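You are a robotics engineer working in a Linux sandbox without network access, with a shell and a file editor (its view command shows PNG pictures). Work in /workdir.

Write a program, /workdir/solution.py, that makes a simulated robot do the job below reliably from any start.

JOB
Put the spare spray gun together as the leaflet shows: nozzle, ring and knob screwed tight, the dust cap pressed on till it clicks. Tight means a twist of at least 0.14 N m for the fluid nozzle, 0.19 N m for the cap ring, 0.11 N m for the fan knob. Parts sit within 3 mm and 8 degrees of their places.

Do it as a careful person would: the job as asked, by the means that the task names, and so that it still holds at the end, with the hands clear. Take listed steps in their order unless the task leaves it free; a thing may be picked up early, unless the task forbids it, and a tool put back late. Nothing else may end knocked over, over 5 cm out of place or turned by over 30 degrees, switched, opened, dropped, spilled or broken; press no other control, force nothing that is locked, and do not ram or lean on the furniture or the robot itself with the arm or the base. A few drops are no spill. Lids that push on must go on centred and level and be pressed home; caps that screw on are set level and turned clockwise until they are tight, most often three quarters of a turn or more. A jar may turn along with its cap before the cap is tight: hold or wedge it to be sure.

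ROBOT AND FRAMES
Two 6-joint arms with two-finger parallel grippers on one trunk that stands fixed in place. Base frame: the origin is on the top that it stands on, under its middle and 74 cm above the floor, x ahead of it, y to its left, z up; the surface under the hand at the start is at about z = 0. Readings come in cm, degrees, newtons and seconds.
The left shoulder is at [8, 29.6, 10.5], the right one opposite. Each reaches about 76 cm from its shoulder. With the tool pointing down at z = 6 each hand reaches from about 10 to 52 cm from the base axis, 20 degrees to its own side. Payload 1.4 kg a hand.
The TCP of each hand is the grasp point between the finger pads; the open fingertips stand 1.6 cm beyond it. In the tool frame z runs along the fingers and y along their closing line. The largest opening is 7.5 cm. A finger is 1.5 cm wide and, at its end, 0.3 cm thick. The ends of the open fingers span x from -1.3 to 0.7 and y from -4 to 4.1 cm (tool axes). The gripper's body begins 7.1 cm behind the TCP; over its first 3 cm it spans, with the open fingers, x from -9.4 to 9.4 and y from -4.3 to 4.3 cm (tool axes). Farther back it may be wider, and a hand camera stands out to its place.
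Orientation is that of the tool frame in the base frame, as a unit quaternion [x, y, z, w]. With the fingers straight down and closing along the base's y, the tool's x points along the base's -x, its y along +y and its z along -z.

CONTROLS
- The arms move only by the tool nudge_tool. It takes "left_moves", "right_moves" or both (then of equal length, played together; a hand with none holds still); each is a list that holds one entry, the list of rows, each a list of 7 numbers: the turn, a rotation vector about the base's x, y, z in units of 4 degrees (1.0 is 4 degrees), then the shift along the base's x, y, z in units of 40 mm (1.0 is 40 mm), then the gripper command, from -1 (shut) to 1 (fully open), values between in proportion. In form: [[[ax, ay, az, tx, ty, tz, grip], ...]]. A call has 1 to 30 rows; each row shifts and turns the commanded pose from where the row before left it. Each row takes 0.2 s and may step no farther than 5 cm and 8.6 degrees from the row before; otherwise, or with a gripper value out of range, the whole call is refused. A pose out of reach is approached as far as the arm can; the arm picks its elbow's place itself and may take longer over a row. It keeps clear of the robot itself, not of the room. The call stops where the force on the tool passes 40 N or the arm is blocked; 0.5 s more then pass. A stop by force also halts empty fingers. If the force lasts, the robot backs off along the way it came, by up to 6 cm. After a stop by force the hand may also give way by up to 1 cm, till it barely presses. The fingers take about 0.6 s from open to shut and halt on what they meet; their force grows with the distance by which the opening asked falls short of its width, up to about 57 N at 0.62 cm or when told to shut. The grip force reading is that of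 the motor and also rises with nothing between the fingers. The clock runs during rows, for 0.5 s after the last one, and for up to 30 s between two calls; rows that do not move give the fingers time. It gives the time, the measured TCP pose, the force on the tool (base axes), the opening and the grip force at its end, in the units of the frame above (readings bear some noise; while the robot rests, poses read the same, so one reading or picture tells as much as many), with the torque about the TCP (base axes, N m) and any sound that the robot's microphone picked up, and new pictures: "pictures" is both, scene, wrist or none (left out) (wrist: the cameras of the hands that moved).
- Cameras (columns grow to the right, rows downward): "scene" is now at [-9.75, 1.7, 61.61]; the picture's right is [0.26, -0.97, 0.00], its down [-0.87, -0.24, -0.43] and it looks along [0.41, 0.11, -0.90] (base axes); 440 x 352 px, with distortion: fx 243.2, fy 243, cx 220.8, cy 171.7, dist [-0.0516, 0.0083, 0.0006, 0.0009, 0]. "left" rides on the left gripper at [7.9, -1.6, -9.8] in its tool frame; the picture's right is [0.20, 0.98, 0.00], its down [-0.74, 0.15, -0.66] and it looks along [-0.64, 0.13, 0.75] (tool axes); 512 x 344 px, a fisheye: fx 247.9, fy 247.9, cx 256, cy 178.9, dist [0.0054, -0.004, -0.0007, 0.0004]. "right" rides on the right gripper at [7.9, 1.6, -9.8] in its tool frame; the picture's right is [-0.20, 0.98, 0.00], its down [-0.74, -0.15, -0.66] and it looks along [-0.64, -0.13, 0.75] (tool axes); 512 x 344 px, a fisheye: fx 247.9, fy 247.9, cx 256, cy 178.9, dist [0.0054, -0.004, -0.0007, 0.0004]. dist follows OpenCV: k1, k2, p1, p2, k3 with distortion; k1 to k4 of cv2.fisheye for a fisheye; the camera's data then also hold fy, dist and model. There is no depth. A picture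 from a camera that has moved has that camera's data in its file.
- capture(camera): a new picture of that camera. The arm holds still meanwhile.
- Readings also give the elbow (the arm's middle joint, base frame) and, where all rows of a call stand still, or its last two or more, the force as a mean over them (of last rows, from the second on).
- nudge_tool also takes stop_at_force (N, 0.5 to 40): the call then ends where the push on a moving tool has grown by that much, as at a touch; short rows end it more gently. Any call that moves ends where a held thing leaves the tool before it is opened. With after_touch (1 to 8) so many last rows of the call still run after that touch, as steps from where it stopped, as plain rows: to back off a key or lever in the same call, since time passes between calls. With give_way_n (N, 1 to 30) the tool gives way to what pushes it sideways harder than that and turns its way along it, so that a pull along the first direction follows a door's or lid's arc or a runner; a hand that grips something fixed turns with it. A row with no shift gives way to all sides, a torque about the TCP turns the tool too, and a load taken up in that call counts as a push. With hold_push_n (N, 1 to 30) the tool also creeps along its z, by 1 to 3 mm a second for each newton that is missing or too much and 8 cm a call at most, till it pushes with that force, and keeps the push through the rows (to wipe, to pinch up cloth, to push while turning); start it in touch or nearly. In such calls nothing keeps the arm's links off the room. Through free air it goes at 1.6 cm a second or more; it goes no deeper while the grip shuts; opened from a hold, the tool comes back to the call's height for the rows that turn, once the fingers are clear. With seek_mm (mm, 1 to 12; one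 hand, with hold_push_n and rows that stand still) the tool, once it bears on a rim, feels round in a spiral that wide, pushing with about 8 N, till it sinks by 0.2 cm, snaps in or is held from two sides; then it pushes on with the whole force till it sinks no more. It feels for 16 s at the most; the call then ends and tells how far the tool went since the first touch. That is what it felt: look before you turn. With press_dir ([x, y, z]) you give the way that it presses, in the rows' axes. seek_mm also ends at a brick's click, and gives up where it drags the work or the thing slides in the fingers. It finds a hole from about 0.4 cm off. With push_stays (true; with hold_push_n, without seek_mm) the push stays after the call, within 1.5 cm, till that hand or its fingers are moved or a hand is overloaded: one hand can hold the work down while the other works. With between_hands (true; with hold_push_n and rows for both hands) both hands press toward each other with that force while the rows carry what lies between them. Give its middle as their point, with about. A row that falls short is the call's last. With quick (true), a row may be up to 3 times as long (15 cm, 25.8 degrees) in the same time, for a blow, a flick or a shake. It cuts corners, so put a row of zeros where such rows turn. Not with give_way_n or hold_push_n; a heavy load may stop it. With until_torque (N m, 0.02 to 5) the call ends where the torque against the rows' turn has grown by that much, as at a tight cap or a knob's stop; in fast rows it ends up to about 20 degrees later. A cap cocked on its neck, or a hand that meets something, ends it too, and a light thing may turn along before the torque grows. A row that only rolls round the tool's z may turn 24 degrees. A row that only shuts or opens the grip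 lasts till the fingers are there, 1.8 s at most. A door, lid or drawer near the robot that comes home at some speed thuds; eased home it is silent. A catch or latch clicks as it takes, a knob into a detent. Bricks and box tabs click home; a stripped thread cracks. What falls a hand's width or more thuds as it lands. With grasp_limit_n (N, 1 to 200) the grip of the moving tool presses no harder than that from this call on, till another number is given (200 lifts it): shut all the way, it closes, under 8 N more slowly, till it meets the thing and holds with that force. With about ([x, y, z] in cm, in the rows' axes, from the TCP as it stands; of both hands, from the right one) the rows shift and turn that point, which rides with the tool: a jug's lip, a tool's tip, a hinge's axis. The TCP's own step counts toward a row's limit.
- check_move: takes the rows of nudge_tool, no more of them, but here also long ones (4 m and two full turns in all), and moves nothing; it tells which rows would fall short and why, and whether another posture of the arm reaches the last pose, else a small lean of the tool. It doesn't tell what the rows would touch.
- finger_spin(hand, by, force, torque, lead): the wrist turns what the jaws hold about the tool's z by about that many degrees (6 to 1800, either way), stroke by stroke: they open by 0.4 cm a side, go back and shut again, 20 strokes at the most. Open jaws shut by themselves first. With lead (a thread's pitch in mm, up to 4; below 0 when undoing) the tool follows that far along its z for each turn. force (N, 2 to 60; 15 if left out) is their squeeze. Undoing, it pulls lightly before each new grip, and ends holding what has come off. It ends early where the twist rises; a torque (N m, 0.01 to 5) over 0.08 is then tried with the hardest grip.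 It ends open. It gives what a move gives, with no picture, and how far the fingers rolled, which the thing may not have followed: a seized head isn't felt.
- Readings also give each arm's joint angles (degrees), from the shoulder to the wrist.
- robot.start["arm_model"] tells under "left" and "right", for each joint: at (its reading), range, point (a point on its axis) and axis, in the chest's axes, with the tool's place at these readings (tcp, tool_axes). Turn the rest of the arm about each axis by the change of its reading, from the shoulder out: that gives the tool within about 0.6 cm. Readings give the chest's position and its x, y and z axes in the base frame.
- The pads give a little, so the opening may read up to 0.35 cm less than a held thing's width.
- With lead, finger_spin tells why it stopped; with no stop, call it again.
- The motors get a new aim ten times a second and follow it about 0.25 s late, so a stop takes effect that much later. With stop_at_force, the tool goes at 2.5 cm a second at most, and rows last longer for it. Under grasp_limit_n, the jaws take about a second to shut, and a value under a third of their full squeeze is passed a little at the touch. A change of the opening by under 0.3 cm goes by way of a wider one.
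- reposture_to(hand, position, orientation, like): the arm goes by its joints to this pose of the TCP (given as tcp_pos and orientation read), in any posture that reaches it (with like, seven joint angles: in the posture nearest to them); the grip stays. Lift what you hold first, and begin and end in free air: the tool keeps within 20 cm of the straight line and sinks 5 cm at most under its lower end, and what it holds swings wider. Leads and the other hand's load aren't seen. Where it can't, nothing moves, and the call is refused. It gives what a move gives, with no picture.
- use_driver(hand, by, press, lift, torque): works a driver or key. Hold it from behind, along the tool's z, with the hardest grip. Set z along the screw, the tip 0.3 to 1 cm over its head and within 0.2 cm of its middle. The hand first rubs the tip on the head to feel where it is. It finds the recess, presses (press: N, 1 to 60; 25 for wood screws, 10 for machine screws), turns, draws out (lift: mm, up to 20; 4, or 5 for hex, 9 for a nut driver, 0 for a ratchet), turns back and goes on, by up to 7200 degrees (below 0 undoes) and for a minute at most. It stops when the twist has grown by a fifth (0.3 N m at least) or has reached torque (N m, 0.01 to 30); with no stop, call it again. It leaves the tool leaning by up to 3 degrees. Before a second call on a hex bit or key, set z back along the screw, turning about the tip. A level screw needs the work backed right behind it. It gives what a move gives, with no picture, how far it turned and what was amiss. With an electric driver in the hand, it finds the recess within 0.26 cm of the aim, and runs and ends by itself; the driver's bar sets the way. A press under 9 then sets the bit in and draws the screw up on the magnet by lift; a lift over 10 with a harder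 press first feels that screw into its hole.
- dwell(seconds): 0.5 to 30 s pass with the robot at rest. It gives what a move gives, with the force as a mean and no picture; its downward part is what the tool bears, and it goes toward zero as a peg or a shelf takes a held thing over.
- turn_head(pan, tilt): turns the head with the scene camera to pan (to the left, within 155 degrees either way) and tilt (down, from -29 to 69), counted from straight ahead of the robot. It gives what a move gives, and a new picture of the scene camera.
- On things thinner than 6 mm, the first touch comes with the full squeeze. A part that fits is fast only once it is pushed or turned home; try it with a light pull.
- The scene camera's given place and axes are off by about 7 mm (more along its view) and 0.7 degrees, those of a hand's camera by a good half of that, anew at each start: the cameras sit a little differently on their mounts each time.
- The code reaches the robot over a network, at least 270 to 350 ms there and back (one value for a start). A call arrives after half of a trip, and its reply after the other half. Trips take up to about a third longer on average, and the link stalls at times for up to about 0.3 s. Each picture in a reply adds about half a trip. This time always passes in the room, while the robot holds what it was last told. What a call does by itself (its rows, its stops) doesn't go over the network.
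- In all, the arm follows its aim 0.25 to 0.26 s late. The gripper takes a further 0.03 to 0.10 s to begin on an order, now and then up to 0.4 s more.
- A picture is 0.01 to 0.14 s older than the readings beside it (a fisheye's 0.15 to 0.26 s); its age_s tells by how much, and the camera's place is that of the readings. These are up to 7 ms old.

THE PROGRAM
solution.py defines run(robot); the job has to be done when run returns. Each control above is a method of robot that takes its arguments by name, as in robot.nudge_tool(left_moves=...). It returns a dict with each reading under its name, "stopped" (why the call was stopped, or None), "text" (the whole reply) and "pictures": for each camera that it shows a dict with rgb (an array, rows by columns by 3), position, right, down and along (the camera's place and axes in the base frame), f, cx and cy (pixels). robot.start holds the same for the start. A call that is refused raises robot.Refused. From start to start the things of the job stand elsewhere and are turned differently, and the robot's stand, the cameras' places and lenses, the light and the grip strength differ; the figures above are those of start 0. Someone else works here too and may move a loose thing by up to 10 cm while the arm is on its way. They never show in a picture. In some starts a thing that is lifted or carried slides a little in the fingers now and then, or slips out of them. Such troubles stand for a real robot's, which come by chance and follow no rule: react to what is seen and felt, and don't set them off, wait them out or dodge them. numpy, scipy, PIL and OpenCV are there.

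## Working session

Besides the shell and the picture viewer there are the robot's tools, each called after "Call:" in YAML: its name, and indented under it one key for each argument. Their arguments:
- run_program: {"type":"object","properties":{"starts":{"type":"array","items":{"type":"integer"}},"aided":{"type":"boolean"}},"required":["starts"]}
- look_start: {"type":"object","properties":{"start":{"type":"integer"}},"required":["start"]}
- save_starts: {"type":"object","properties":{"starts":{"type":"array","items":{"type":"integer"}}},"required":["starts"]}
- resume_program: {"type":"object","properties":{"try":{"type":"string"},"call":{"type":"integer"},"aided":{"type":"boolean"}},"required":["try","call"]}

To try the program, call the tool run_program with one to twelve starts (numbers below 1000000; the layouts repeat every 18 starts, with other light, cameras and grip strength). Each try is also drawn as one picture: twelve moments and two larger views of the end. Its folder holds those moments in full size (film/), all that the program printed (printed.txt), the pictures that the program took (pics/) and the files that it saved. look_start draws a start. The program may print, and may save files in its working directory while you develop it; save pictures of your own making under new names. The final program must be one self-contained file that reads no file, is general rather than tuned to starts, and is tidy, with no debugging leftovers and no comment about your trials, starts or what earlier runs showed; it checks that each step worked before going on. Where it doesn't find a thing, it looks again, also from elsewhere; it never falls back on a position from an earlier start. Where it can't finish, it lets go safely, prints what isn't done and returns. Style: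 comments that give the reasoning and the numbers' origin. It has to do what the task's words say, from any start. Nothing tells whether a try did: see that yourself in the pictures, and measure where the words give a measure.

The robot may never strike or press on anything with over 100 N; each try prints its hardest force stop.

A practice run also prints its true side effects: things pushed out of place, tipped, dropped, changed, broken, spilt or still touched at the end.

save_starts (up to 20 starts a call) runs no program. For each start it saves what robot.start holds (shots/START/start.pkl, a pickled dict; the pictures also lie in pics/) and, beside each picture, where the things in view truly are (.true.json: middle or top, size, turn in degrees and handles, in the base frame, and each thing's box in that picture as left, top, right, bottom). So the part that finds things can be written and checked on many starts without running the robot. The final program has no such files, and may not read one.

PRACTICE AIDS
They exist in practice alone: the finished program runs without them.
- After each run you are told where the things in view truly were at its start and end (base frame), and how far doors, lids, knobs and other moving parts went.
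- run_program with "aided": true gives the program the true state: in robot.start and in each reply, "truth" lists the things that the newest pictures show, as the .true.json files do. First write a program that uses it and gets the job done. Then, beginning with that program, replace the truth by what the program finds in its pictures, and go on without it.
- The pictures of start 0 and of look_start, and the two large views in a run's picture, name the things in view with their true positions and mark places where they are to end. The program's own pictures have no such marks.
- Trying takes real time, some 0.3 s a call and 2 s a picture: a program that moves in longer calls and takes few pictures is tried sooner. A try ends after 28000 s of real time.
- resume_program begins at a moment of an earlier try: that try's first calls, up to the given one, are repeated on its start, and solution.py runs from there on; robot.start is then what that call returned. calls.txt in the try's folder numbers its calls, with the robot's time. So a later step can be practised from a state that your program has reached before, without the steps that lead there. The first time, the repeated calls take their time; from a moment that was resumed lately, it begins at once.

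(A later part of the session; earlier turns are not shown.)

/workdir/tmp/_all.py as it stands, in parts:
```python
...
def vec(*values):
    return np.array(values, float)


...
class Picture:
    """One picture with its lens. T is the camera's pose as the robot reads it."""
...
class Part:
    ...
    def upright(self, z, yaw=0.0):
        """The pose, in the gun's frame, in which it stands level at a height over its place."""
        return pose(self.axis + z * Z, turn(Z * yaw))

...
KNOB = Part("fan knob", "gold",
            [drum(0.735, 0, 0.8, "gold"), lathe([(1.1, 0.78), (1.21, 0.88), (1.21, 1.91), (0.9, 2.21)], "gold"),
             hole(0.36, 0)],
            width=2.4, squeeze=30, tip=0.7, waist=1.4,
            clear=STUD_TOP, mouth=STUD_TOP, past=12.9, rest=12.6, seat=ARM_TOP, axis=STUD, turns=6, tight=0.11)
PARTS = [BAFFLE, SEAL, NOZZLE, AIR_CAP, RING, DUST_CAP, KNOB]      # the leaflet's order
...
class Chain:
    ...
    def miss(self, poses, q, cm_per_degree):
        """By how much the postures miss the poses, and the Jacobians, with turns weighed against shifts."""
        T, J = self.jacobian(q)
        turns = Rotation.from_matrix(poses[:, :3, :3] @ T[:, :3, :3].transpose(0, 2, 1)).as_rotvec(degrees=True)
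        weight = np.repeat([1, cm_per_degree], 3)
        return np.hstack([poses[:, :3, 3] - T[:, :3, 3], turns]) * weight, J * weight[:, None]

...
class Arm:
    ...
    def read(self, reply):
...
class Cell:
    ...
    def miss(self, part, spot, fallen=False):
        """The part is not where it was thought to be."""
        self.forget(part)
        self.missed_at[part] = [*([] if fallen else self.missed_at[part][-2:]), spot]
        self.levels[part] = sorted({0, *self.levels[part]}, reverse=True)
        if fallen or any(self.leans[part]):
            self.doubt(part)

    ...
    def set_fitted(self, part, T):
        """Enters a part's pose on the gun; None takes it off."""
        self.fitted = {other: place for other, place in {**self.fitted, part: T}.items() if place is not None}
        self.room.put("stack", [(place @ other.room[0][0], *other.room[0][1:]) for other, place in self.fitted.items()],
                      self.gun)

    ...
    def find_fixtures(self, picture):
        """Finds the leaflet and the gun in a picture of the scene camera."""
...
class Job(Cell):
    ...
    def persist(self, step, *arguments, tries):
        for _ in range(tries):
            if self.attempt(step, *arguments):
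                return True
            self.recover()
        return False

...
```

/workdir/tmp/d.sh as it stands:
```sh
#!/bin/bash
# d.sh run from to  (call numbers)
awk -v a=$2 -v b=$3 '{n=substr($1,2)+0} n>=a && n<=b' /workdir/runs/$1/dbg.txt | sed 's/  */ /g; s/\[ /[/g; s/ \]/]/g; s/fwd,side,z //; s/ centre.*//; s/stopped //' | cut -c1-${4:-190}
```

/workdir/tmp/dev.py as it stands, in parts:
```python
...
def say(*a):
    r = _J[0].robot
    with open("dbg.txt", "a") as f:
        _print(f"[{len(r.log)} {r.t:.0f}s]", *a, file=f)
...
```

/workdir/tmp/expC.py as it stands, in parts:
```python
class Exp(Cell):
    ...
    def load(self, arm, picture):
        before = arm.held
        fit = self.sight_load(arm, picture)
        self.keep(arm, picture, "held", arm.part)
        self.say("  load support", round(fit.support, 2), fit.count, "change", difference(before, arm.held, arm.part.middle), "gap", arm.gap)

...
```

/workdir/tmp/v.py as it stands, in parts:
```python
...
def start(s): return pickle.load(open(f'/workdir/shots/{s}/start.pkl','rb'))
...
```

```bash
cd /workdir; cat src/i_cell.py
```

```text
# ---------------------------------------------------------------- seeing the workplace

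GUN_PIVOT = 13 * Z
FIXTURES = "gun", "booth", "leaflet", "stand"
STAND = [lathe([(5, 0), (5, 3)], "stand", 12, (-0.5, 0)), lathe([(2.5, 0), (2.5, 25)], "stand", 12, (-1.5, 0)),
         *(block((1.5, 10.5), (y - 11, y + 11), (0, 0.4), "stand") for y in (-30, 30))]
# The head's pole stands between the arms and leans back. The robot keeps out of a box 6 cm high round the pole's
# foot and round each arm's base plate, as check_move shows.
STAND_ROOM = [pillar(3.5, (0, 25), (-1.5, 0)), pillar(6, (25, 70), (-5, 0)), box((-6, 4.5), (-5.5, 5.5), (0, 6)),
              *(box((2, 10), (y - 10.7, y + 10.7), (0, 6)) for y in (-30, 30))]


def vantages(arm):
    """Poses all over an arm's reach from which its camera looks at the table."""
    return [pose(arm.chain.base + turn(Z * out) @ X * reach + Z * height, hand_axes(out + aside, pitch))
            for out in np.sign(arm.chain.base[1]) * np.arange(-100, 51, 25) for reach in (20, 30, 40)
            for aside in (-70, 0, 70) for height, pitch in ((8, -15), (13, 10), (24, 25))]


class Cell:
    """The robot with all that it knows of the workplace."""

    def __init__(self, robot):
        self.robot, self.room, self.calibration = robot, Room(), Calibration()
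        self.sounds = []                    # the clicks and pops heard since the last part was brought to the gun
        left, right = (Arm(robot, side, self.room, self.calibration, self.sounds) for side in ("left", "right"))
        self.arms, left.other, right.other = (left, right), right, left
        self.room.put("stand", STAND_ROOM)
        self.leaflet = None
        self.places, self.sure = {}, {}     # the poses of the loose parts, and the scores with which they were seen
        self.fitted = {}                    # the poses, in the gun's frame, of the parts that are on it
        self.done = []                      # those of them that are finished
        self.missed_at = {part: [] for part in PARTS}
        # The heights at which each part may rest, and its leans; they grow when it is missed or falls.
        self.levels, self.leans = {part: [part.peg] for part in PARTS}, {part: [0] for part in PARTS}
        self.doubted = set()

    @property
    def gun(self):
        return on_table(*self.calibration.x[:3])

    # -- keeping track

    def note_gun(self):
        self.room.put("gun", GUN_ROOM, self.gun)
        self.room.put("booth", BOOTH_ROOM, self.gun)

    def note(self, part, T, score=1.0):
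        self.places[part], self.sure[part] = T, score
        self.room.put(part.name, part.room, T)
        if all(washer in self.places and self.places[washer][2, 3] > washer.peg - 0.4 for washer in (BAFFLE, SEAL)):
            a, b = self.places[BAFFLE][:3, 3], self.places[SEAL][:3, 3]
            if flat_distance(a, b) < 9:
                self.room.put("board", BOARD_ROOM, on_table(*(a + b)[:2] / 2, bearing(b - a)))

    def forget(self, part):
        self.places.pop(part, None)
        self.room.things.pop(part.name, None)

    def miss(self, part, spot, fallen=False):
        """The part is not where it was thought to be."""
        self.forget(part)
        self.missed_at[part] = [*([] if fallen else self.missed_at[part][-2:]), spot]
        self.levels[part] = sorted({0, *self.levels[part]}, reverse=True)
        if fallen or any(self.leans[part]):
            self.doubt(part)

    def doubt(self, part):
        """From now on the part may lie in any way, on the table, on the board or on its peg."""
        self.levels[part], self.leans[part] = sorted({0, BOARD_TOP, part.peg}, reverse=True), part.falls()
        self.doubted.add(part)

    def trust(self, part):
        """From now on the part is taken to lie as it was noted."""
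        T = self.places[part]
        self.levels[part] = [min(self.levels[part], key=lambda z: abs(z - part.lowest(T)))]
        self.leans[part] = [min(part.falls(), key=lambda lean: abs(lean - lean_of(T)))]
        self.doubted.discard(part)

    def set_fitted(self, part, T):
        """Enters a part's pose on the gun; None takes it off."""
        self.fitted = {other: place for other, place in {**self.fitted, part: T}.items() if place is not None}
        self.room.put("stack", [(place @ other.room[0][0], *other.room[0][1:]) for other, place in self.fitted.items()],
                      self.gun)

    # -- pictures

    def robot_mask(self, picture, camera, arms):
        """The pixels that these arms may hide."""
        mask = np.zeros(picture.rgb.shape[:2], np.uint8)
        for arm in arms:
            for middles, radii in arm.balls(arm.q[None]):
                seen = apply(inv(camera), middles[0])
                sizes = (1.25 * radii + 0.7) * picture.f[0] / np.linalg.norm(seen, axis=1)
                for pixel, size, depth in zip(picture.project(seen), sizes, seen[:, 2]):
                    if depth > 3:
                        cv2.circle(mask, tuple(pixel.astype(int)), int(size * 1.15), 1, -1)
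        return mask > 0

    def find_fixtures(self, picture):
        """Finds the leaflet and the gun in a picture of the scene camera."""
        hidden = self.robot_mask(picture, picture.T, self.arms)
        leaflet, likeness = find_leaflet(picture, picture.T, hidden)
        gun, support = find_gun(picture, picture.T, hidden | covered(picture, inv(picture.T) @ leaflet, [LEAFLET]))
        if likeness < 0.45 or support < 0.45:
            return False
        self.leaflet = leaflet
        self.calibration.x[:3] = *gun[:2, 3], bearing(gun[:, 0])
        self.room.put("leaflet", LEAFLET_ROOM, leaflet)
        self.room.put("berth", LEAFLET_BERTH, leaflet)
        self.note_gun()
        return True

    def scenery(self, arm, *without):
        """What may hide something from this hand's camera, as (pieces, pose in the camera's frame)."""
        view = inv(arm.camera)
        things = {"hand": (fingers(round(arm.gap, 1)), inv(arm.mount)), "gun": (GUN, view @ self.gun)}
        things.update({part: (part.pieces, view @ T) for part, T in self.places.items()})
        things.update({part: (part.pieces, view @ self.gun @ T) for part, T in self.fitted.items()})
        if arm.part:
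            things[arm.part] = arm.part.pieces, inv(arm.mount) @ arm.held
        return [thing for name, thing in things.items() if name not in without]

    def fixtures(self, view):
        return [(GUN, view @ self.gun), ([LEAFLET], view @ self.leaflet), (STAND, view)]

    def view(self, picture, arm=None):
        """A picture of the scene camera, or of this arm's, with all masked that is known to be no loose part."""
        camera = arm.camera if arm else picture.T
        view = inv(camera)
        scenery = self.fixtures(view) + [(part.pieces, view @ self.gun @ T) for part, T in self.fitted.items()]
        scenery += [(fingers(round(arm.gap, 1)), inv(arm.mount))] if arm else []
        hidden = self.robot_mask(picture, camera, [arm.other] if arm else self.arms)
        for pieces, T in scenery:
            hidden |= covered(picture, T, pieces, 3 if arm else 2)
        return View(picture, camera, scenery, hidden)

    def spots_for(self, part, spots):
        """Which spots are taken neither by a fixture nor by another part that was seen well."""
        taken = [other.name for other in self.places if other is not part and self.sure[other] > 0.7]
        skip = [name for name in self.room.things if name not in (*FIXTURES, *taken)]
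        return self.room.distance(spots * (1, 1, 0), ["table", *skip]) > 0.5

    def sight_fingers(self, arm, picture):
        """The blades' outline tells how the camera sits on the hand."""
        pieces, prior, pivot = fingers(round(arm.gap, 1)), inv(arm.mount), arm.mount[:3, 3]
        dark = np.clip((90 - picture.rgb.mean(-1)) / 30, 0, 1)
        start = slide_to_edges(picture, pieces, prior, reach=20, likeness={"finger": dark})
        fit = Fit(picture, pieces, inv(arm.nominal_mount), np.full(6, 0.5), pivot=pivot, start=start, reach=8)
        noise = 2 * fit.cov + np.diag(vec(0.04, 0.04, 0.04, 0.15, 0.15, 0.15) ** 2)
        return fit.support > 0.75 and self.calibration.update(lambda: difference(inv(arm.mount), fit.T, pivot), noise)

    def sight_gun(self, arm, picture, reach=6):
        """Fits the gun in a hand's picture, within reach (px) or else somewhat farther, and corrects the calibration.

        The finished parts count as pieces of it: from over its top, they may be all that shows."""
        def expected():
            return inv(arm.camera) @ self.gun

        gun = GUN + [solid.placed(self.fitted[part]) for part in self.done for solid in part.solids]
        others = self.scenery(arm, "gun", *self.done)
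        for reach in (reach, 2 * reach + 6)[:1 + (reach < 20)]:
            start = expected()
            if reach > 8:
                start = slide_to_edges(picture, gun, start, others, reach, {"brass": brass_likeness(picture)})
                start = Fit(picture, gun, expected(), (2, 2, 2, 4, 4, 4), others, GUN_PIVOT, start, reach=9).T
            spread = vec(2, 2, 2, 4, 4, 4) if reach > 8 else vec(0.4, 0.4, 0.4, 1.2, 1.2, 1.2)
            fit = Fit(picture, gun, expected(), spread, others, GUN_PIVOT, start, reach=5)
            noise = fit.cov + np.diag(vec(0.01, 0.01, 0.01, 0.08, 0.08, 0.08) ** 2)
            if fit.support > 0.7 and fit.count > 80 and self.calibration.update(
                    lambda: difference(expected(), fit.T, GUN_PIVOT), noise):
                self.note_gun()
                return True
        return False

    def survey(self, view, weight=1.0):
        """Notes every loose part that a view shows better than it was seen, or clearly elsewhere."""
        for part in PARTS:
            if part in self.fitted:
                continue
            score, T = view.find(part, self.levels[part], partial(self.spots_for, part), self.leans[part])
            if score < (0.55 if part is NOZZLE else 0.3):
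                continue
            # Where it was missed, only a clear sight counts.
            if score * weight < 0.75 and any(flat_distance(T[:3, 3], spot) < 2.5 for spot in self.missed_at[part]):
                continue
            elsewhere = part in self.places and flat_distance(T[:3, 3], self.places[part][:3, 3]) > 3
            moved_there = elsewhere and score > 0.85 and part is not NOZZLE
            if part not in self.places or score * weight > self.sure[part] or moved_there:
                self.note(part, T, score * weight)

    def sight_part(self, view, part, radius):
        """Fits a loose part from close by, within a radius (cm) of where it was seen last. Gives (score, pose)."""
        T = self.places[part]
        middle, lying = apply(T, part.middle), lies(T)
        level = min(self.levels[part], key=lambda z: abs(z - part.lowest(T)))
        spins = [0] if lying else range(0, part.period or 1, 30)
        expected = part.resting(T[:3, :3], vec(*middle[:2], level))
        best = view.match(part, expected, spins, min(radius, 1.3) / part.radius, True)
        if radius > 1 and best[0] < (0.5 if lying else 0.8):
            near = view.find(part, self.levels[part], lambda spots: flat_distance(spots, middle) < radius,
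                             self.leans[part])
            best = max(best, near, key=lambda found: found[0])
        score, seen = best
        if score and lying and flat_distance(apply(seen, part.middle), middle) < 1.5:
            # The hand faces a lying part end on, which tells least about its direction.
            seen = shifted(T, apply(seen, part.middle) - middle)
        if score and part.two_faced and seen[:3, 2] @ T[:3, 2] < -0.5:
            seen = part.turned_over(seen)
        return score, seen

    def sight_load(self, arm, picture):
        """Fits the part in the fingers. They fix it along their closing line, but let it slide and swivel."""
        part, closing, others = arm.part, arm.held[1, :3], self.scenery(arm, arm.part)
        axes = np.array([np.cross(closing, Z), closing, Z]).T
        spread = turned_spread(axes, (0.4, 0.05, 0.3, 0.5, 3, 8 if part is AIR_CAP else 0.5))
        known = inv(arm.mount) @ arm.held

        def fitted_from(change):
            return Fit(picture, part.pieces, moved(known, change, part.middle), spread, others, part.middle, reach=5)

        fit = fitted_from(np.zeros(6))
        changes = [np.r_[0, 0, 0, Z * spin] for spin in (-60, -30, 30, 60, 90) if part is AIR_CAP]
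        if fit.support < 0.85:
            changes += [np.r_[axes @ (ahead, 0, up), closing * swivel]
                        for ahead, up in ((0, 0), (0, -0.4), (0, -0.8), (0, 0.4), (0.4, 0), (-0.4, 0))
                        for swivel in (0, -14, 14)]
        other = max(map(fitted_from, changes), key=lambda fit: fit.evidence, default=fit)
        if other.evidence > fit.evidence + 0.05 * fit.count:
            fit = other
        if fit.support < 0.6:
            return False
        # Its distance comes from its size in the picture, to about 1 mm; while it stays put, the looks are averaged.
        change = difference(known, fit.T, part.middle)
        stayed = np.linalg.norm(change[:3]) < 0.25 and np.linalg.norm(change[3:]) < 4
        arm.held = arm.mount @ moved(known, change * (0.5 if stayed else 1), part.middle)
        return True

    def sight_fitted(self, arm, picture, part):
        """The pose of a part that was put on the gun, in the gun's frame; None if it does not show there."""
        view, others = inv(arm.camera) @ self.gun, self.scenery(arm, part)
        yaw, yaw_spread = bearing(self.fitted[part][:, 0]), 8 if part.period else 0.1

        def best(starts, spread):
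            return max((Fit(picture, part.pieces, view @ T, spread, others, part.middle, reach=3) for T in starts),
                       key=lambda fit: fit.evidence)

        fit = best([part.upright(z, yaw) for z in np.arange(part.seat, part.mouth + 0.3, 0.3)],
                   (0.04, 0.04, 0.3, 1.5, 1.5, yaw_spread))
        if fit.support < 0.95:
            # It may hang cocked on a rim. That has more freedom to fit anything, so it has to fit clearly better.
            level = part.upright((part.rest + part.mouth) / 2, yaw)
            cocked = best([level @ pose(R=turn(lean)) for lean in circle(20, 0, 6)],
                          (0.3, 0.3, 0.3, 10, 10, 2 * yaw_spread))
            if cocked.evidence > fit.evidence + 0.09 * fit.count and lean_of(inv(view) @ cocked.T) > 9:
                fit = cocked
        return inv(view) @ fit.T if fit.support > 0.65 else None

    def sight_horns(self, arm, picture):
        """The air cap turns at a touch, even under the ring, so its bearing is kept up to date while it shows."""
        if AIR_CAP in self.done and DUST_CAP not in self.fitted:
            view, T = inv(arm.camera) @ self.gun, self.fitted[AIR_CAP]
            fit = Fit(picture, AIR_CAP.pieces, view @ T, (0.04, 0.04, 0.05, 0.5, 0.5, 3), self.scenery(arm, AIR_CAP),
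                      AIR_CAP.middle, reach=3)
            if fit.support > 0.7:
                self.set_fitted(AIR_CAP, AIR_CAP.upright(T[2, 3], bearing((inv(view) @ fit.T)[:, 0])))

    # -- looking round

    def folded(self, arm):
        return np.abs(arm.q - FOLDED).max() < 5

    def fold(self, arm):
        if not self.folded(arm):
            arm.travel(FOLDED)

    def head_picture(self, pan=None):
        for arm in self.arms:
            self.fold(arm)
        reply = self.robot.capture(camera="scene") if pan is None else self.robot.turn_head(pan=pan, tilt=62)
        return Picture(reply["pictures"]["scene"])

    def look_round(self):
        """Finds the gun and the leaflet, and what parts the head sees with the arms stretched out and folded."""
        picture, pans = Picture(self.robot.start["pictures"]["scene"]), [None, 0, 30, -30]
        while self.leaflet is None and not self.find_fixtures(picture):
            if not pans:
                raise Setback("the gun or the leaflet was not found")
            picture = self.head_picture(pans.pop(0))
        self.survey(self.view(picture), 0.5)
        self.survey(self.view(self.head_picture()), 0.5)
        self.use(min(self.arms, key=lambda arm: flat_distance(arm.chain.base, self.gun[:3, 3])))

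    def face(self, arm, spot, side, back, pitch):
        """Takes the hand so far back from a spot, turned by side from the way the arm reaches out, if it can.

        A spot that is far from this arm is faced from farther off, and more from the front."""
        out = bearing(spot - arm.chain.base)
        tries = [(out + side * share, back + more) for more in range(0, 30, 3) for share in (1, 0.7, 0.4)]
        postures, room = arm.solve(np.array([pose(spot - turn(Z * heading) @ X * distance, hand_axes(heading, pitch))
                                             for heading, distance in tries]))
        good = (room > 3) & (arm.clearance(postures) > 3)
        if good.any():
            arm.travel(postures[good][0], margin=3)
        return good.any()

    def use(self, arm):
        """Makes an arm the working one. The first time, it looks at the gun and round it from five sides."""
        self.fold(arm.other)
        if arm.calibrated:
            return
        seen, arm.opening = 0, OPEN
        for height, *stance in ((22, 0, 11, 28), (19, 50, 9, 22), (11, 20, 16, 30), (19, -50, 9, 22),
                                (22, -15, 6, 35), (22, 30, 12, 30), (13, -30, 14, 30)):
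            if seen == 5 or not self.face(arm, apply(self.gun, height * Z), *stance):
                continue
            picture = arm.picture()
            if seen < 3:
                self.sight_fingers(arm, picture)
            seen += self.sight_gun(arm, picture, (36, 16, 10)[min(seen, 2)])
            if seen > 1:
                self.survey(self.view(picture, arm), 0.9)
        if seen < 3:
            raise Setback(f"the {arm.side} hand's camera did not find the gun")
        arm.calibrated = True

    def look_at_gun(self, arm):
        picture = arm.picture()
        self.sight_gun(arm, picture)
        self.sight_horns(arm, picture)
        return picture

    def lookouts(self, arm, poses, spots):
        """Postures for those of the poses that an arm can take, and how well (0 to 1) each shows each spot."""
        postures, room = arm.solve(np.array(poses))
        postures = postures[(room > 3) & (arm.clearance(postures, gap=OPEN) > 3)]
        lens, shows = Picture(self.robot.start["pictures"][arm.side]), []
        for camera in arm.tools(postures) @ arm.mount:
            view = inv(camera)
            seen = apply(view, spots)
            screens = [(fingers(OPEN), inv(arm.mount)), *self.fixtures(view)]
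            distance = np.linalg.norm(seen, axis=1)
            in_sight = lens.inside(lens.project(seen), 25) & (first_hit(screens, unit(seen))[0] > distance)
            shows.append(in_sight * ramp(distance, 48, 22))
        return postures, np.reshape(shows, (-1, len(spots)))

    def search(self, part):
        """Looks for a part, each time from where most shows of the spots that are still likely."""
        spots = grid((8, 59, 2.5), (-50, 51, 2.5), (1, 2))
        # Others move a thing by up to 10 cm, and most things that fall come to rest as near.
        likely = 0.02 + sum(np.exp(-(flat_distance(spots, spot) / 12) ** 4) for spot in self.missed_at[part])
        likely = likely * self.spots_for(part, spots)
        options = [(arm, *option) for arm in self.arms for option in zip(*self.lookouts(arm, vantages(arm), spots))]
        for look in range(14):
            if look == 2:
                self.survey(self.view(self.head_picture()), 0.5)
            if look == 5:
                # It may have fallen over, or have been taken for another part.
                self.doubt(part)
                self.sure, self.missed_at[part] = dict.fromkeys(self.sure, 0.5), []
            if part in self.places:
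                return
            # The other arm is brought out only for a much better view.
            gains = [shows @ likely * (0.6 if self.folded(arm) else 1) for arm, _, shows in options]
            arm, posture, shows = options.pop(int(np.argmax(gains)))
            self.use(arm)
            arm.opening = OPEN
            arm.travel(posture)
            self.survey(self.view(arm.picture(), arm), 0.9)
            likely = likely * (1 - 0.75 * shows)
        if part not in self.places:
            raise Setback(f"the {part.name} was not found")

    def examine(self, part):
        """Sees how a part lies that may have fallen. From one side it can pass for standing, so it takes three."""
        spot = apply(self.places[part], part.middle)
        poses = [on_table(*spot[:2], heading) @ pose((-back, 0, height), hand_axes(0, pitch))
                 for heading in range(0, 360, 20)
                 for back, height, pitch in ((-3, 8, -15), (0, 8, 15), (5, 9, 35), (9, 14, 25))]
        arm, postures, shows = max(((arm, *self.lookouts(arm, poses + vantages(arm), spot[None])) for arm in self.arms),
                                   key=lambda option: option[2].sum() * (0.4 if self.folded(option[0]) else 1))
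        self.use(arm)
        eyes = (arm.tools(postures) @ arm.mount)[:, :3, 3] - spot
        gains, views = shows[:, 0] / np.linalg.norm(eyes, axis=1) * CHANCE.uniform(0.85, 1, len(eyes)), []
        while len(views) < 3 and gains.any():
            best = gains.argmax()
            gains *= ramp(np.linalg.norm(unit(eyes) - unit(eyes[best]), axis=1), 0.2, 0.9)
            arm.opening = OPEN
            arm.travel(postures[best])
            views.append(self.view(arm.picture(), arm))
        score, T = likeliest_lie(part, views, self.levels[part], self.leans[part], spot)
        if score < 0.3:
            self.miss(part, spot)
            raise Setback(f"the {part.name} is not where it seemed to lie")
        self.note(part, T, score)
        self.trust(part)
```

```bash
cd /workdir; tmp/d.sh 029_start7 262 276 220 | tail -30; echo ......; tmp/d.sh 029_start7 387 430 220 | head -60
```

```text
[263 615s] look 1.00 [16.3 -8.43 1.86] foot 0.13 lean 0 yaw 0 TRUE [15.4, -8.4, 1.7] foot 0.0 yaw 4.0 tilt 0
[265 617s] look 0.98 [16.49 -8.41 1.85] foot 0.13 lean 0 yaw 0 TRUE [15.4, -8.4, 1.7] foot 0.0 yaw 4.0 tilt 0
[267 619s] look 0.95 [16.47 -8.4 1.84] foot 0.12 lean 0 yaw 0 TRUE [15.4, -8.4, 1.7] foot 0.0 yaw 4.0 tilt 0
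[268 622s] shut 3.57 45 F [-1.3 2.2 -0.1]
[271 625s] load True change [0. 0. 0. -0.3 0.09 -0.] 3.57 TRUE [15.5, -8.4, 5.8] foot 4.0 yaw 4.0 tilt 1
[273 630s] horns 3.6 gun y 90 TRUE [25.5, 4.0, 17.8] foot 16.0 yaw -87.0 tilt 1
[273 630s] load True change [0. 0.03 0.01 0.65 -0.05 0.01] [-0.07 0.06 21.79] lean [0.84 -0.33] yaw 44 F [-3. 1.4 -3.1] gap 3.57 TRUE [25.5, 4.0, 23.4] foot 21.6 yaw 47.0 tilt 0
[273 630s] PRINT the air cap has turned
[274 632s] put down dust cap
[274 632s] plan dust cap 0.92 left heading -115 pitch 30 [12. 8. 1.73] foot 0.00 lean 0 yaw -20
[274 632s] plan dust cap 0.93 left heading -4 pitch 30 [36. 36. 1.73] foot 0.00 lean 0 yaw 106
[274 632s] plan dust cap 0.72 left heading -67 pitch 30 [20. 36. 1.73] foot 0.00 lean 0 yaw 28
[274 632s] plan dust cap 0.91 left heading -120 pitch 30 [12. -4. 1.73] foot 0.00 lean 0 yaw -5
[274 632s] plan dust cap 0.87 left heading -124 pitch 30 [16. 16. 1.73] foot 0.00 lean 0 yaw -19
[274 632s] plan dust cap 0.94 left heading -1 pitch 30 [44. 36. 1.73] foot 0.00 lean 0 yaw 104
......
[387 818s] sits dust cap [-0.04 -0. 18.81] foot 17.08 lean 0 yaw 35 TRUE [25.5, 4.0, 18.7] foot 17.0 yaw 39.0 tilt 0
[387 818s] CYCLE [] TRUE [25.5, 4.0, 17.8] foot 16.0 yaw -89.0 tilt 1
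[387 818s] take off dust cap
[393 827s] regrip dust cap left pitch -35 [1. -103.] gap 3.6
[396 831s] horns 1.9 gun y 90 TRUE [25.5, 4.0, 17.8] foot 16.0 yaw -89.0 tilt 1
[396 831s] load True change [-0.01 0. -0.01 0.01 0.05 0.] [0. 0.05 21.58] lean [0.11 -0.09] yaw 35 F [0.1 -0.3 0.5] gap 3.6 TRUE [25.6, 4.0, 23.2] foot 21.4 yaw 39.0 tilt 0
[398 834s] horns 2.6 gun y 90 TRUE [25.5, 4.0, 17.8] foot 16.0 yaw -89.0 tilt 1
[398 834s] load True change [-0.01 0.01 -0. -0.02 -0.03 0.] [-0.15 -0.04 19.87] lean [0.36 0.17] yaw 35 F [1.6 -2.1 2.5] gap 3.6 TRUE [25.4, 4.0, 21.5] foot 19.7 yaw 39.0 tilt 0
[403 840s] horns 2.3 gun y 90 TRUE [25.5, 4.0, 17.8] foot 16.0 yaw -88.0 tilt 1
[403 840s] load True change [-0. 0. -0. -0.11 0.01 0.] [0.39 -0.03 19.76] lean [-1.68 -0.02] yaw 35 F [0.9 -0.9 4.8] gap 3.6 TRUE [25.7, 3.7, 21.4] foot 19.6 yaw 39.0 tilt 1
[408 847s] PRINT something holds the left hand off its goal
[410 850s] PRINT something holds the left hand back
[412 852s] horns 2.0 gun y 90 TRUE [25.5, 4.0, 17.8] foot 16.0 yaw -89.0 tilt 1
[412 852s] load True change [-0. 0.01 0. 0.16 -0.05 0.01] [-0.75 -0.04 19.89] lean [4.21 0.68] yaw 35 F [0.4 -0.9 -1.9] gap 3.6 TRUE [25.1, 4.4, 21.5] foot 19.6 yaw 40.0 tilt 4
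[414 854s] horns 1.8 gun y 90 TRUE [25.5, 4.0, 17.8] foot 16.0 yaw -88.0 tilt 1
[414 854s] load True change [-0. 0.01 0.01 0.2 -0.08 0.01] [-1.21 0.01 19.81] lean [2.53 0.08] yaw 35 F [2.5 -1.5 4.] gap 3.6 TRUE [24.9, 4.8, 21.4] foot 19.6 yaw 39.0 tilt 2
[420 861s] horns 1.6 gun y 90 TRUE [25.5, 4.0, 17.8] foot 16.0 yaw -88.0 tilt 1
[420 861s] load True change [0. -0.01 -0. -0.14 -0.01 0.] [-0.11 -0.01 18.88] lean [-0.01 -0.03] yaw 35 F [1.3 -2.1 2.] gap 3.6 TRUE [25.5, 4.0, 20.5] foot 18.8 yaw 39.0 tilt 0
[425 868s] from [0.11 -0.03 18.94] lean [-0.6 -0.26] yaw 34 F [1.9 -2.4 1.8] gap 3.6
[426 870s] sink [0. 0.13 18.5] lean [-0.24 -0.32] yaw 35 F [0.6 -1.8 2.9] gap 3.6
[427 872s] sink [-0.04 0.02 17.91] lean [-0.25 -0.03] yaw 35 F [1.1 -1. 1.6] gap 3.6
[428 874s] sink [-0.03 0.05 17.1] lean [0.11 -0.22] yaw 34 F [2.3 -1.1 1.6] gap 3.6
[429 876s] sink [-0.01 0.03 17.08] lean [-0.63 -0.28] yaw 34 F [2.6 0.3 4.4] gap 3.6
[429 876s] CAP True False TRUE [25.5, 4.0, 17.8] foot 16.0 yaw -88.0 tilt 1 -> TRUE [25.5, 4.0, 17.8] foot 16.0 yaw -88.0 tilt 1 | TRUE [25.5, 4.0, 18.7] foot 17.0 yaw 39.0 tilt 1
```

```bash
cd /workdir; cat tmp/j4.py; python tmp/j4.py 029_start7 395 425 230
```

```text
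from v import *
L=loadlog(sys.argv[1]); a,b=int(sys.argv[2]),int(sys.argv[3])
for i,(n,kw,r) in enumerate(L['calls']):
    if a<=i+1<=b and n!='capture':
        side=[k[:-6] for k in kw if k.endswith('_moves')]
        if not side: print(i+1,n); continue
        side=side[0]; rows=np.array(kw[side+'_moves'][0])
        t=r['text']; notes=[l for l in t.split('\n') if not any(l.startswith(k) for k in ('left_','right_','time_s','chest','head','truth'))]
        print(i+1,side[0],len(rows),'d',(rows[:,3:6].sum(0)*4).round(1),'p',r[side+'_tcp_pos'],'q',np.delete(r[side+'_joint angles'],2),' '.join(notes)[:int(sys.argv[4]) if len(sys.argv)>4 else 200])
395 l 3 d [-0.2  0.3 -0.1] p [25.79, 5.5, 23.73] q [49.7 -5.9 87.  67.1 87.6  0.8] left joints allow a turn about the tool's z of: [120.0, -120.0]
397 l 4 d [-0.1 -0.3 -1.5] p [25.57, 5.47, 22.06] q [49.8 -7.3 92.2 63.5 87.3  0.8] left joints allow a turn about the tool's z of: [120.0, -120.0]
399 l 2 d [ 0.1 -0.1  0.1] p [25.56, 5.48, 22.12] q [49.9 -7.9 92.9 62.7 87.3  0.7] left joints allow a turn about the tool's z of: [120.0, -120.0]
400 l 2 d [ 0.1 -0.1  0.1] p [25.59, 5.5, 22.12] q [49.8 -7.9 92.8 62.8 87.2  0.5] left joints allow a turn about the tool's z of: [120.0, -120.0]
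401 l 2 d [ 0.1 -0.1  0. ] p [25.67, 5.43, 22.17] q [49.9 -7.9 92.8 62.5 87.3 -0.1] left joints allow a turn about the tool's z of: [120.0, -120.0]
402 l 3 d [-0.  -0.1 -1. ] p [25.87, 5.13, 21.88] q [50.  -8.2 94.2 60.5 87.5  0.8] left joints allow a turn about the tool's z of: [120.0, -120.0]
404 l 2 d [-0.2  0.3 -0.8] p [25.87, 5.14, 21.84] q [50.2 -8.7 94.9 59.8 87.9  1. ] left joints allow a turn about the tool's z of: [120.0, -120.0]
405 l 2 d [-0.2  0.3 -0.8] p [25.92, 5.16, 21.79] q [50.1 -9.3 95.7 59.  88.   1. ] left joints allow a turn about the tool's z of: [120.0, -120.0]
406 l 2 d [-0.3  0.3 -0.7] p [25.92, 5.26, 21.78] q [ 50.  -10.2  96.9  57.8  88.    0.9] left joints allow a turn about the tool's z of: [120.0, -120.0]
407 l 2 d [-0.4  0.4 -1.1] p [25.99, 5.25, 21.75] q [50.  -9.6 96.2 58.6 88.2  0.8] left joints allow a turn about the tool's z of: [120.0, -120.0]
408 l 2 d [-0.3  0.2 -0.4] p [26.0, 5.18, 21.72] q [50.2 -8.3 94.6 60.1 88.5  1.1] left joints allow a turn about the tool's z of: [120.0, -120.0]
409 l 3 d [0. 0. 0.] p [26.01, 5.17, 21.73] q [50.2 -8.3 94.6 60.1 88.5  1.1] left joints allow a turn about the tool's z of: [120.0, -120.0]
410 l 5 d [ 0.3 -0.1  2. ] p [26.15, 5.13, 21.82] q [50.  -4.9 90.2 64.4 88.3  1. ] left joints allow a turn about the tool's z of: [120.0, -120.0]
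411 l 3 d [-0.3  0.4  2.2] p [25.46, 5.98, 22.16] q [49.2 -4.4 88.2 68.7 86.9  0.9] left joints allow a turn about the tool's z of: [120.0, -120.0]
413 l 3 d [ 0.1 -0.4 -0.4] p [25.04, 6.28, 22.04] q [49.7 -7.4 91.7 66.1 87.3  0.8] left joints allow a turn about the tool's z of: [120.0, -120.0]
415 l 2 d [ 0.6 -0.9  0.1] p [25.31, 5.81, 21.95] q [49.8 -8.  93.1 63.6 87.4  1.3] left joints allow a turn about the tool's z of: [120.0, -120.0]
416 l 2 d [ 0.4 -0.4  0.2] p [25.62, 5.47, 22.04] q [49.9 -8.  93.3 62.3 87.5  1. ] left joints allow a turn about the tool's z of: [120.0, -120.0]
417 l 2 d [ 0.  -0.1  0.1] p [25.75, 5.37, 22.01] q [49.9 -8.  93.4 61.8 87.5  0.9] left joints allow a turn about the tool's z of: [120.0, -120.0]
418 l 2 d [-0.1  0.1  0.1] p [25.77, 5.38, 22.01] q [49.8 -8.  93.4 61.9 87.5  0.9] left joints allow a turn about the tool's z of: [120.0, -120.0]
419 l 3 d [-0.   0.  -0.9] p [25.67, 5.5, 21.07] q [49.7 -8.3 95.6 60.6 87.3  0.7] left joints allow a turn about the tool's z of: [120.0, -120.0]
421 l 2 d [ 0.1 -0.1  0. ] p [25.68, 5.51, 21.07] q [49.7 -8.2 95.6 60.6 87.3  0.7] left joints allow a turn about the tool's z of: [120.0, -120.0]
422 l 2 d [ 0.1 -0.1  0. ] p [25.66, 5.49, 21.07] q [49.8 -8.2 95.6 60.6 87.3  0.7] left joints allow a turn about the tool's z of: [120.0, -120.0]
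423 l 2 d [ 0.1 -0.1  0. ] p [25.71, 5.38, 21.11] q [49.6 -8.2 95.6 60.4 87.   0.6] left joints allow a turn about the tool's z of: [120.0, -120.0]
424 l 2 d [0. 0. 0.] p [25.8, 5.34, 21.14] q [49.7 -8.3 95.6 60.1 87.   0. ] left joints allow a turn about the tool's z of: [120.0, -120.0]
425 l 2 d [-0.1  0.1 -0.1] p [25.79, 5.35, 21.1] q [49.7 -8.4 95.8 59.9 87.   0. ] left joints allow a turn about the tool's z of: [120.0, -120.0]
```

```bash
cd /workdir; sed -n 1,60p src/e_kin.py; sed -n 335,352p runs/024_start101/calls.txt | cut -c1-160; tail -3 runs/024_start101/calls.txt | cut -c1-160; cat runs/024_start101/printed.txt | head -30; cat tmp/probe.py; cat build.sh; cat tmp/t_drop.py
```

```text
# ---------------------------------------------------------------- kinematics

def hand_axes(heading, pitch):
    """The tool's axes when it leans forward by pitch from straight down, facing that heading."""
    return turn(Z * heading) @ turn(Y * (180 - pitch))


class Chain:
    """One arm's six joints (degrees), for many postures at once."""

    JOINTS = [0, 1, 3, 4, 5, 6]     # the third entry of the robot's lists is no joint

    def __init__(self, start, side):
        model = start["arm_model"][side]
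        chest = pose(start["chest position"], np.array(start["chest axes"], float).T)
        self.at = np.array(model["at"], float)[self.JOINTS]
        self.low, self.high = np.array(model["range"], float)[self.JOINTS].T
        # Near the fifth joint's ends the wrist is straight, and rows no longer tell its other two joints where to go.
        self.low[4], self.high[4] = self.low[4] + 18, self.high[4] - 18
        self.points = apply(chest, model["point"])[self.JOINTS]
        self.axes = unit(np.array(model["axis"], float)[self.JOINTS] @ chest[:3, :3].T)
        u, _, v = np.linalg.svd(np.array(model["tool_axes"], float).T)
        self.tool = chest @ pose(model["tcp"], u @ v)
        self.base = self.points[0] * (1, 1, 0)
        self.cross = np.cross(np.eye(3)[None], self.axes[:, None])

    def forward(self, q):
        """Tool poses, and each joint's point and axis."""
        a = np.radians(np.atleast_2d(q) - self.at)[..., None, None]
        turns = np.eye(3) + np.sin(a) * self.cross + (1 - np.cos(a)) * (self.cross @ self.cross)
        R, t = np.tile(np.eye(3), (len(a), 1, 1)), np.zeros((len(a), 3))
        points, axes = [], []
        for i, (point, axis) in enumerate(zip(self.points, self.axes)):
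            points.append(R @ point + t)
            axes.append(R @ axis)
            R = R @ turns[:, i]
            t = points[-1] - R @ point
        T = np.tile(np.eye(4), (len(a), 1, 1))
        T[:, :3, :3], T[:, :3, 3] = R, t
        return T @ self.tool, np.stack(points, 1), np.stack(axes, 1)

    def jacobian(self, q):
        """The tool's shift (cm) and turn (degrees) for a degree of each joint."""
        T, points, axes = self.forward(q)
        return T, np.concatenate([np.radians(np.cross(axes, T[:, None, :3, 3] - points)), axes], 2).transpose(0, 2, 1)

    def inverse(self, poses, seed=None):
        """Postures for these tool poses, and whether each was reached; the joints' ends are not heeded."""
        poses = np.asarray(poses).reshape(-1, 4, 4)
        if seed is None:
            q = np.tile(vec(0, 25, 80, 60, 90, 0), (len(poses), 1))
            wrist = poses[:, :3] @ vec(-4.4, 0, -16.5, 1)
            out = bearing((wrist - self.base).T)
            q[:, 0] = self.at[0] + self.axes[0, 2] * (out - bearing(self.points[4] - self.base))
            q[:, 5] = np.sign(self.axes[5] @ self.tool[:3, 2]) * wrap(out + 90 - bearing(poses[:, :2, 1].T))
        else:
            q = np.broadcast_to(seed, (len(poses), 6)).astype(float)
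        for _ in range(25):
335 725.8 s capture
336 727.3 s nudge_tool
337 728.5 s nudge_tool
338 729.8 s nudge_tool
339 732.1 s nudge_tool
340 733.7 s nudge_tool
341 735.4 s nudge_tool
342 735.7 s capture
343 740.9 s nudge_tool
344 742.3 s nudge_tool
345 743.8 s nudge_tool
346 748.0 s nudge_tool
347 748.3 s capture
348 752.0 s nudge_tool
349 752.3 s capture
350 760.7 s nudge_tool
351 761.1 s capture
352 769.5 s nudge_tool
490 1255.1 s capture
491 1262.9 s nudge_tool
492 1267.1 s nudge_tool
the air baffle is on
the nozzle seal is on
the fluid nozzle is on
the air cap is on
the cap ring is on
the dust cap is on
the left arm stopped in row 19 (left hand): the held thing left the tool; the commanded pose is now the measured one
the fan knob slipped out of the fingers
the fan knob seems to lie where no hand can grip it
the fan knob seems to lie where no hand can grip it
the fan knob seems to lie where no hand can grip it
the fan knob seems to lie where no hand can grip it
the fan knob seems to lie where no hand can grip it
the fan knob seems to lie where no hand can grip it
the fan knob seems to lie where no hand can grip it
the fan knob seems to lie where no hand can grip it
the fan knob seems to lie where no hand can grip it
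the fan knob seems to lie where no hand can grip it
the fan knob seems to lie where no hand can grip it
the fan knob seems to lie where no hand can grip it
the fan knob seems to lie where no hand can grip it
the fan knob seems to lie where no hand can grip it
the fan knob seems to lie where no hand can grip it
not done: fan knob
def run(robot):
    for cam in ("right", "left", "scene"):
        t = robot.capture(camera=cam).get("truth") or []
        t = t["things"] if isinstance(t, dict) else t
        print(cam, [(x["name"], x["centre"], x["yaw"], x["tilt"]) for x in t if x["name"] in ("air cap", "dust cap", "fan knob")])
#!/bin/bash
# usage: build.sh [extra files]
cd /workdir; cat src/[a-y]_*.py "$@" > solution.py; python -m py_compile solution.py && wc -l solution.py

def true_of(name):
    r = _J[0].robot
    for _, _, rep in r.log[::-1] + [(0, 0, r.start)]:
        t = rep.get("truth") or []
        for x in (t["things"] if isinstance(t, dict) else t):
            if x["name"] == name: return x

class Dropper(Dev):
    def drop(self, arm, height, tilt):
        part = arm.part
        spots = grid((14, 45, 2.0), (-30, 31, 2.0), (0, 1))
        spots = spots[(self.room.distance(spots, ["table"]) > 6) & (flat_distance(spots, arm.tool[:3, 3]) < 22)]
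        pitch = 180 - lean_of(arm.tool)
        goals = np.array([pose(spot + Z * height, hand_axes(bearing(spot - arm.chain.base) + self.rng.uniform(-70, 70), pitch + tilt * self.rng.choice([-1, 1]) * self.rng.uniform(.7, 1)))
                          for spot in spots[self.rng.integers(len(spots), size=400)]])
        q, room = arm.solve(goals); good = (room > 3) & (arm.clearance(q) > 1)
        if good.any(): arm.travel(q[good][0])
        arm.set_fingers(part.width + 1.5); arm.set_fingers(0); arm.play([arm.aim] * 3)
        say("DROPPED", part.name, height, tilt, good.sum(), arm.tool[:3, 3])
        self.attempt(self.check_load, arm); self.recover()
```

```bash
cd /workdir; cat > tmp/t_101.py <<'EOF'

class Trial(Dev):
    def __init__(self, robot):
        first = pickle.load(open('/workdir/shots/101/start.pkl','rb'))
        robot.start = {**first, **{k: v for k, v in robot.start.items() if k not in ('pictures', 'arm_model')}}
        super().__init__(robot)
    def work(self):
        say(self.find_fixtures(Picture(self.robot.start["pictures"]["scene"])), self.calibration.x[:3], [a.q for a in self.arms])
        for p in PARTS[:6]: self.set_fitted(p, p.upright(p.seat, 90)); self.done.append(p)
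        self.miss(KNOB, vec(17, -20, 10), fallen=True)
        self.persist(self.complete, KNOB, tries=10)
        self.persist(self.stand_clear, tries=3)
EOF
./build.sh tmp/dev.py tmp/t_101.py
```

```text
2530 solution.py
```

Call:
resume_program:
  try: "024_start101"
  call: 345
  aided: true

```text
start 101: the program ran to its end; ended at 744 s after 0 calls; force stops 0; side effects: none; picture: runs/030_start101/film.png
truly, at the start (base frame, cm): air baffle middle [33.5, 18.1, 2.2], turned -83.0 degrees; nozzle seal middle [34.2, 12.0, 2.0], turned -83.0 degrees; air cap middle [14.7, 7.0, 1.8], turned -77.0 degrees; fluid nozzle middle [17.5, -5.9, 1.1], turned 20.0 degrees; cap ring middle [27.4, -21.5, 1.4], turned 104.0 degrees; fan knob middle [16.6, -23.2, 1.1], turned 137.0 degrees; peg board middle [33.9, 15.2, 1.2], turned -83.0 degrees; leaflet middle [56.5, 7.9, 13.3], turned -94.0 degrees; sealed lacquer tin middle [65.5, -49.0, 3.9], turned -130.0 degrees; painted swatch middle [66.5, 56.0, 0.9], turned -65.0 degrees
truly, at the end (base frame, cm): air baffle middle [25.5, 4.0, 15.6], turned -90.0 degrees; nozzle seal middle [25.5, 4.0, 16.2], turned -11.0 degrees; cap ring middle [25.5, 4.0, 15.4], turned -173.0 degrees; dust cap middle [25.5, 4.0, 18.6], turned -6.0 degrees; fan knob middle [12.9, -24.0, 1.2], turned 145.0 degrees; peg board middle [33.8, 15.2, 1.2], turned -83.0 degrees; leaflet middle [56.5, 7.9, 13.3], turned -94.0 degrees
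                                            ~~~~~~~~~~~~~^^^^^^
  File "solution.py", line 1515, in fixtures
    return [(GUN, view @ self.gun), ([LEAFLET], view @ self.leaflet), (STAND, view)]
                                                ~~~~~^~~~~~~~~~~~~~
ValueError: matmul: Input operand 1 does not have enough dimensions (has 0, gufunc core with signature (n?,k),(k,m?)->(n?,m?) requires 1)

time 0 calls 0
```

```bash
cd /workdir; cat > tmp/t_101.py <<'EOF'

class Trial(Dev):
    def __init__(self, robot):
        self.now, robot.start = robot.start, pickle.load(open('/workdir/shots/101/start.pkl','rb'))
        super().__init__(robot)
    def work(self):
        say(self.find_fixtures(Picture(self.robot.start["pictures"]["scene"])), self.calibration.x[:3])
        for arm in self.arms:
            arm.read(self.now); arm.aim = arm.q.copy(); say(arm.q)
        for p in PARTS[:6]: self.set_fitted(p, p.upright(p.seat, 90)); self.done.append(p)
        self.persist(self.look_round, tries=2)
        self.miss(KNOB, vec(17, -20, 10), fallen=True)
        self.persist(self.complete, KNOB, tries=10)
        self.persist(self.stand_clear, tries=3)
EOF
./build.sh tmp/dev.py tmp/t_101.py; cat runs/030_start101/dbg.txt | head -3 | cut -c1-300
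```

```text
2532 solution.py
[0 0s] False [0. 0. 0.] [array([ 75.33,  28.27,  61.47,  64.99, 108.44,  38.93]), array([ -0.42, -24.86,  80.56,  74.79,  90.18,   0.12])]
[0 0s] search fan knob
[0 0s] Traceback (most recent call last):
```

Call:
resume_program:
  try: "024_start101"
  call: 345
  aided: true

```text
start 101: the program ran to its end; ended at 1332 s after 196 calls; force stops 0; side effects: none; picture: runs/031_start101/film.png
truly, at the start (base frame, cm): air baffle middle [33.5, 18.1, 2.2], turned -83.0 degrees; nozzle seal middle [34.2, 12.0, 2.0], turned -83.0 degrees; air cap middle [14.7, 7.0, 1.8], turned -77.0 degrees; fluid nozzle middle [17.5, -5.9, 1.1], turned 20.0 degrees; cap ring middle [27.4, -21.5, 1.4], turned 104.0 degrees; fan knob middle [16.6, -23.2, 1.1], turned 137.0 degrees; peg board middle [33.9, 15.2, 1.2], turned -83.0 degrees; leaflet middle [56.5, 7.9, 13.3], turned -94.0 degrees; sealed lacquer tin middle [65.5, -49.0, 3.9], turned -130.0 degrees; painted swatch middle [66.5, 56.0, 0.9], turned -65.0 degrees
truly, at the end (base frame, cm): cap ring middle [25.5, 4.0, 15.4], turned -173.0 degrees; dust cap middle [25.5, 4.0, 18.6], turned -6.0 degrees; fan knob middle [25.5, -2.6, 13.1], turned -121.0 degrees; peg board middle [33.8, 15.2, 1.2], turned -83.0 degrees; leaflet middle [56.5, 7.9, 13.3], turned -94.0 degrees
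time 1332.2 calls 196
```

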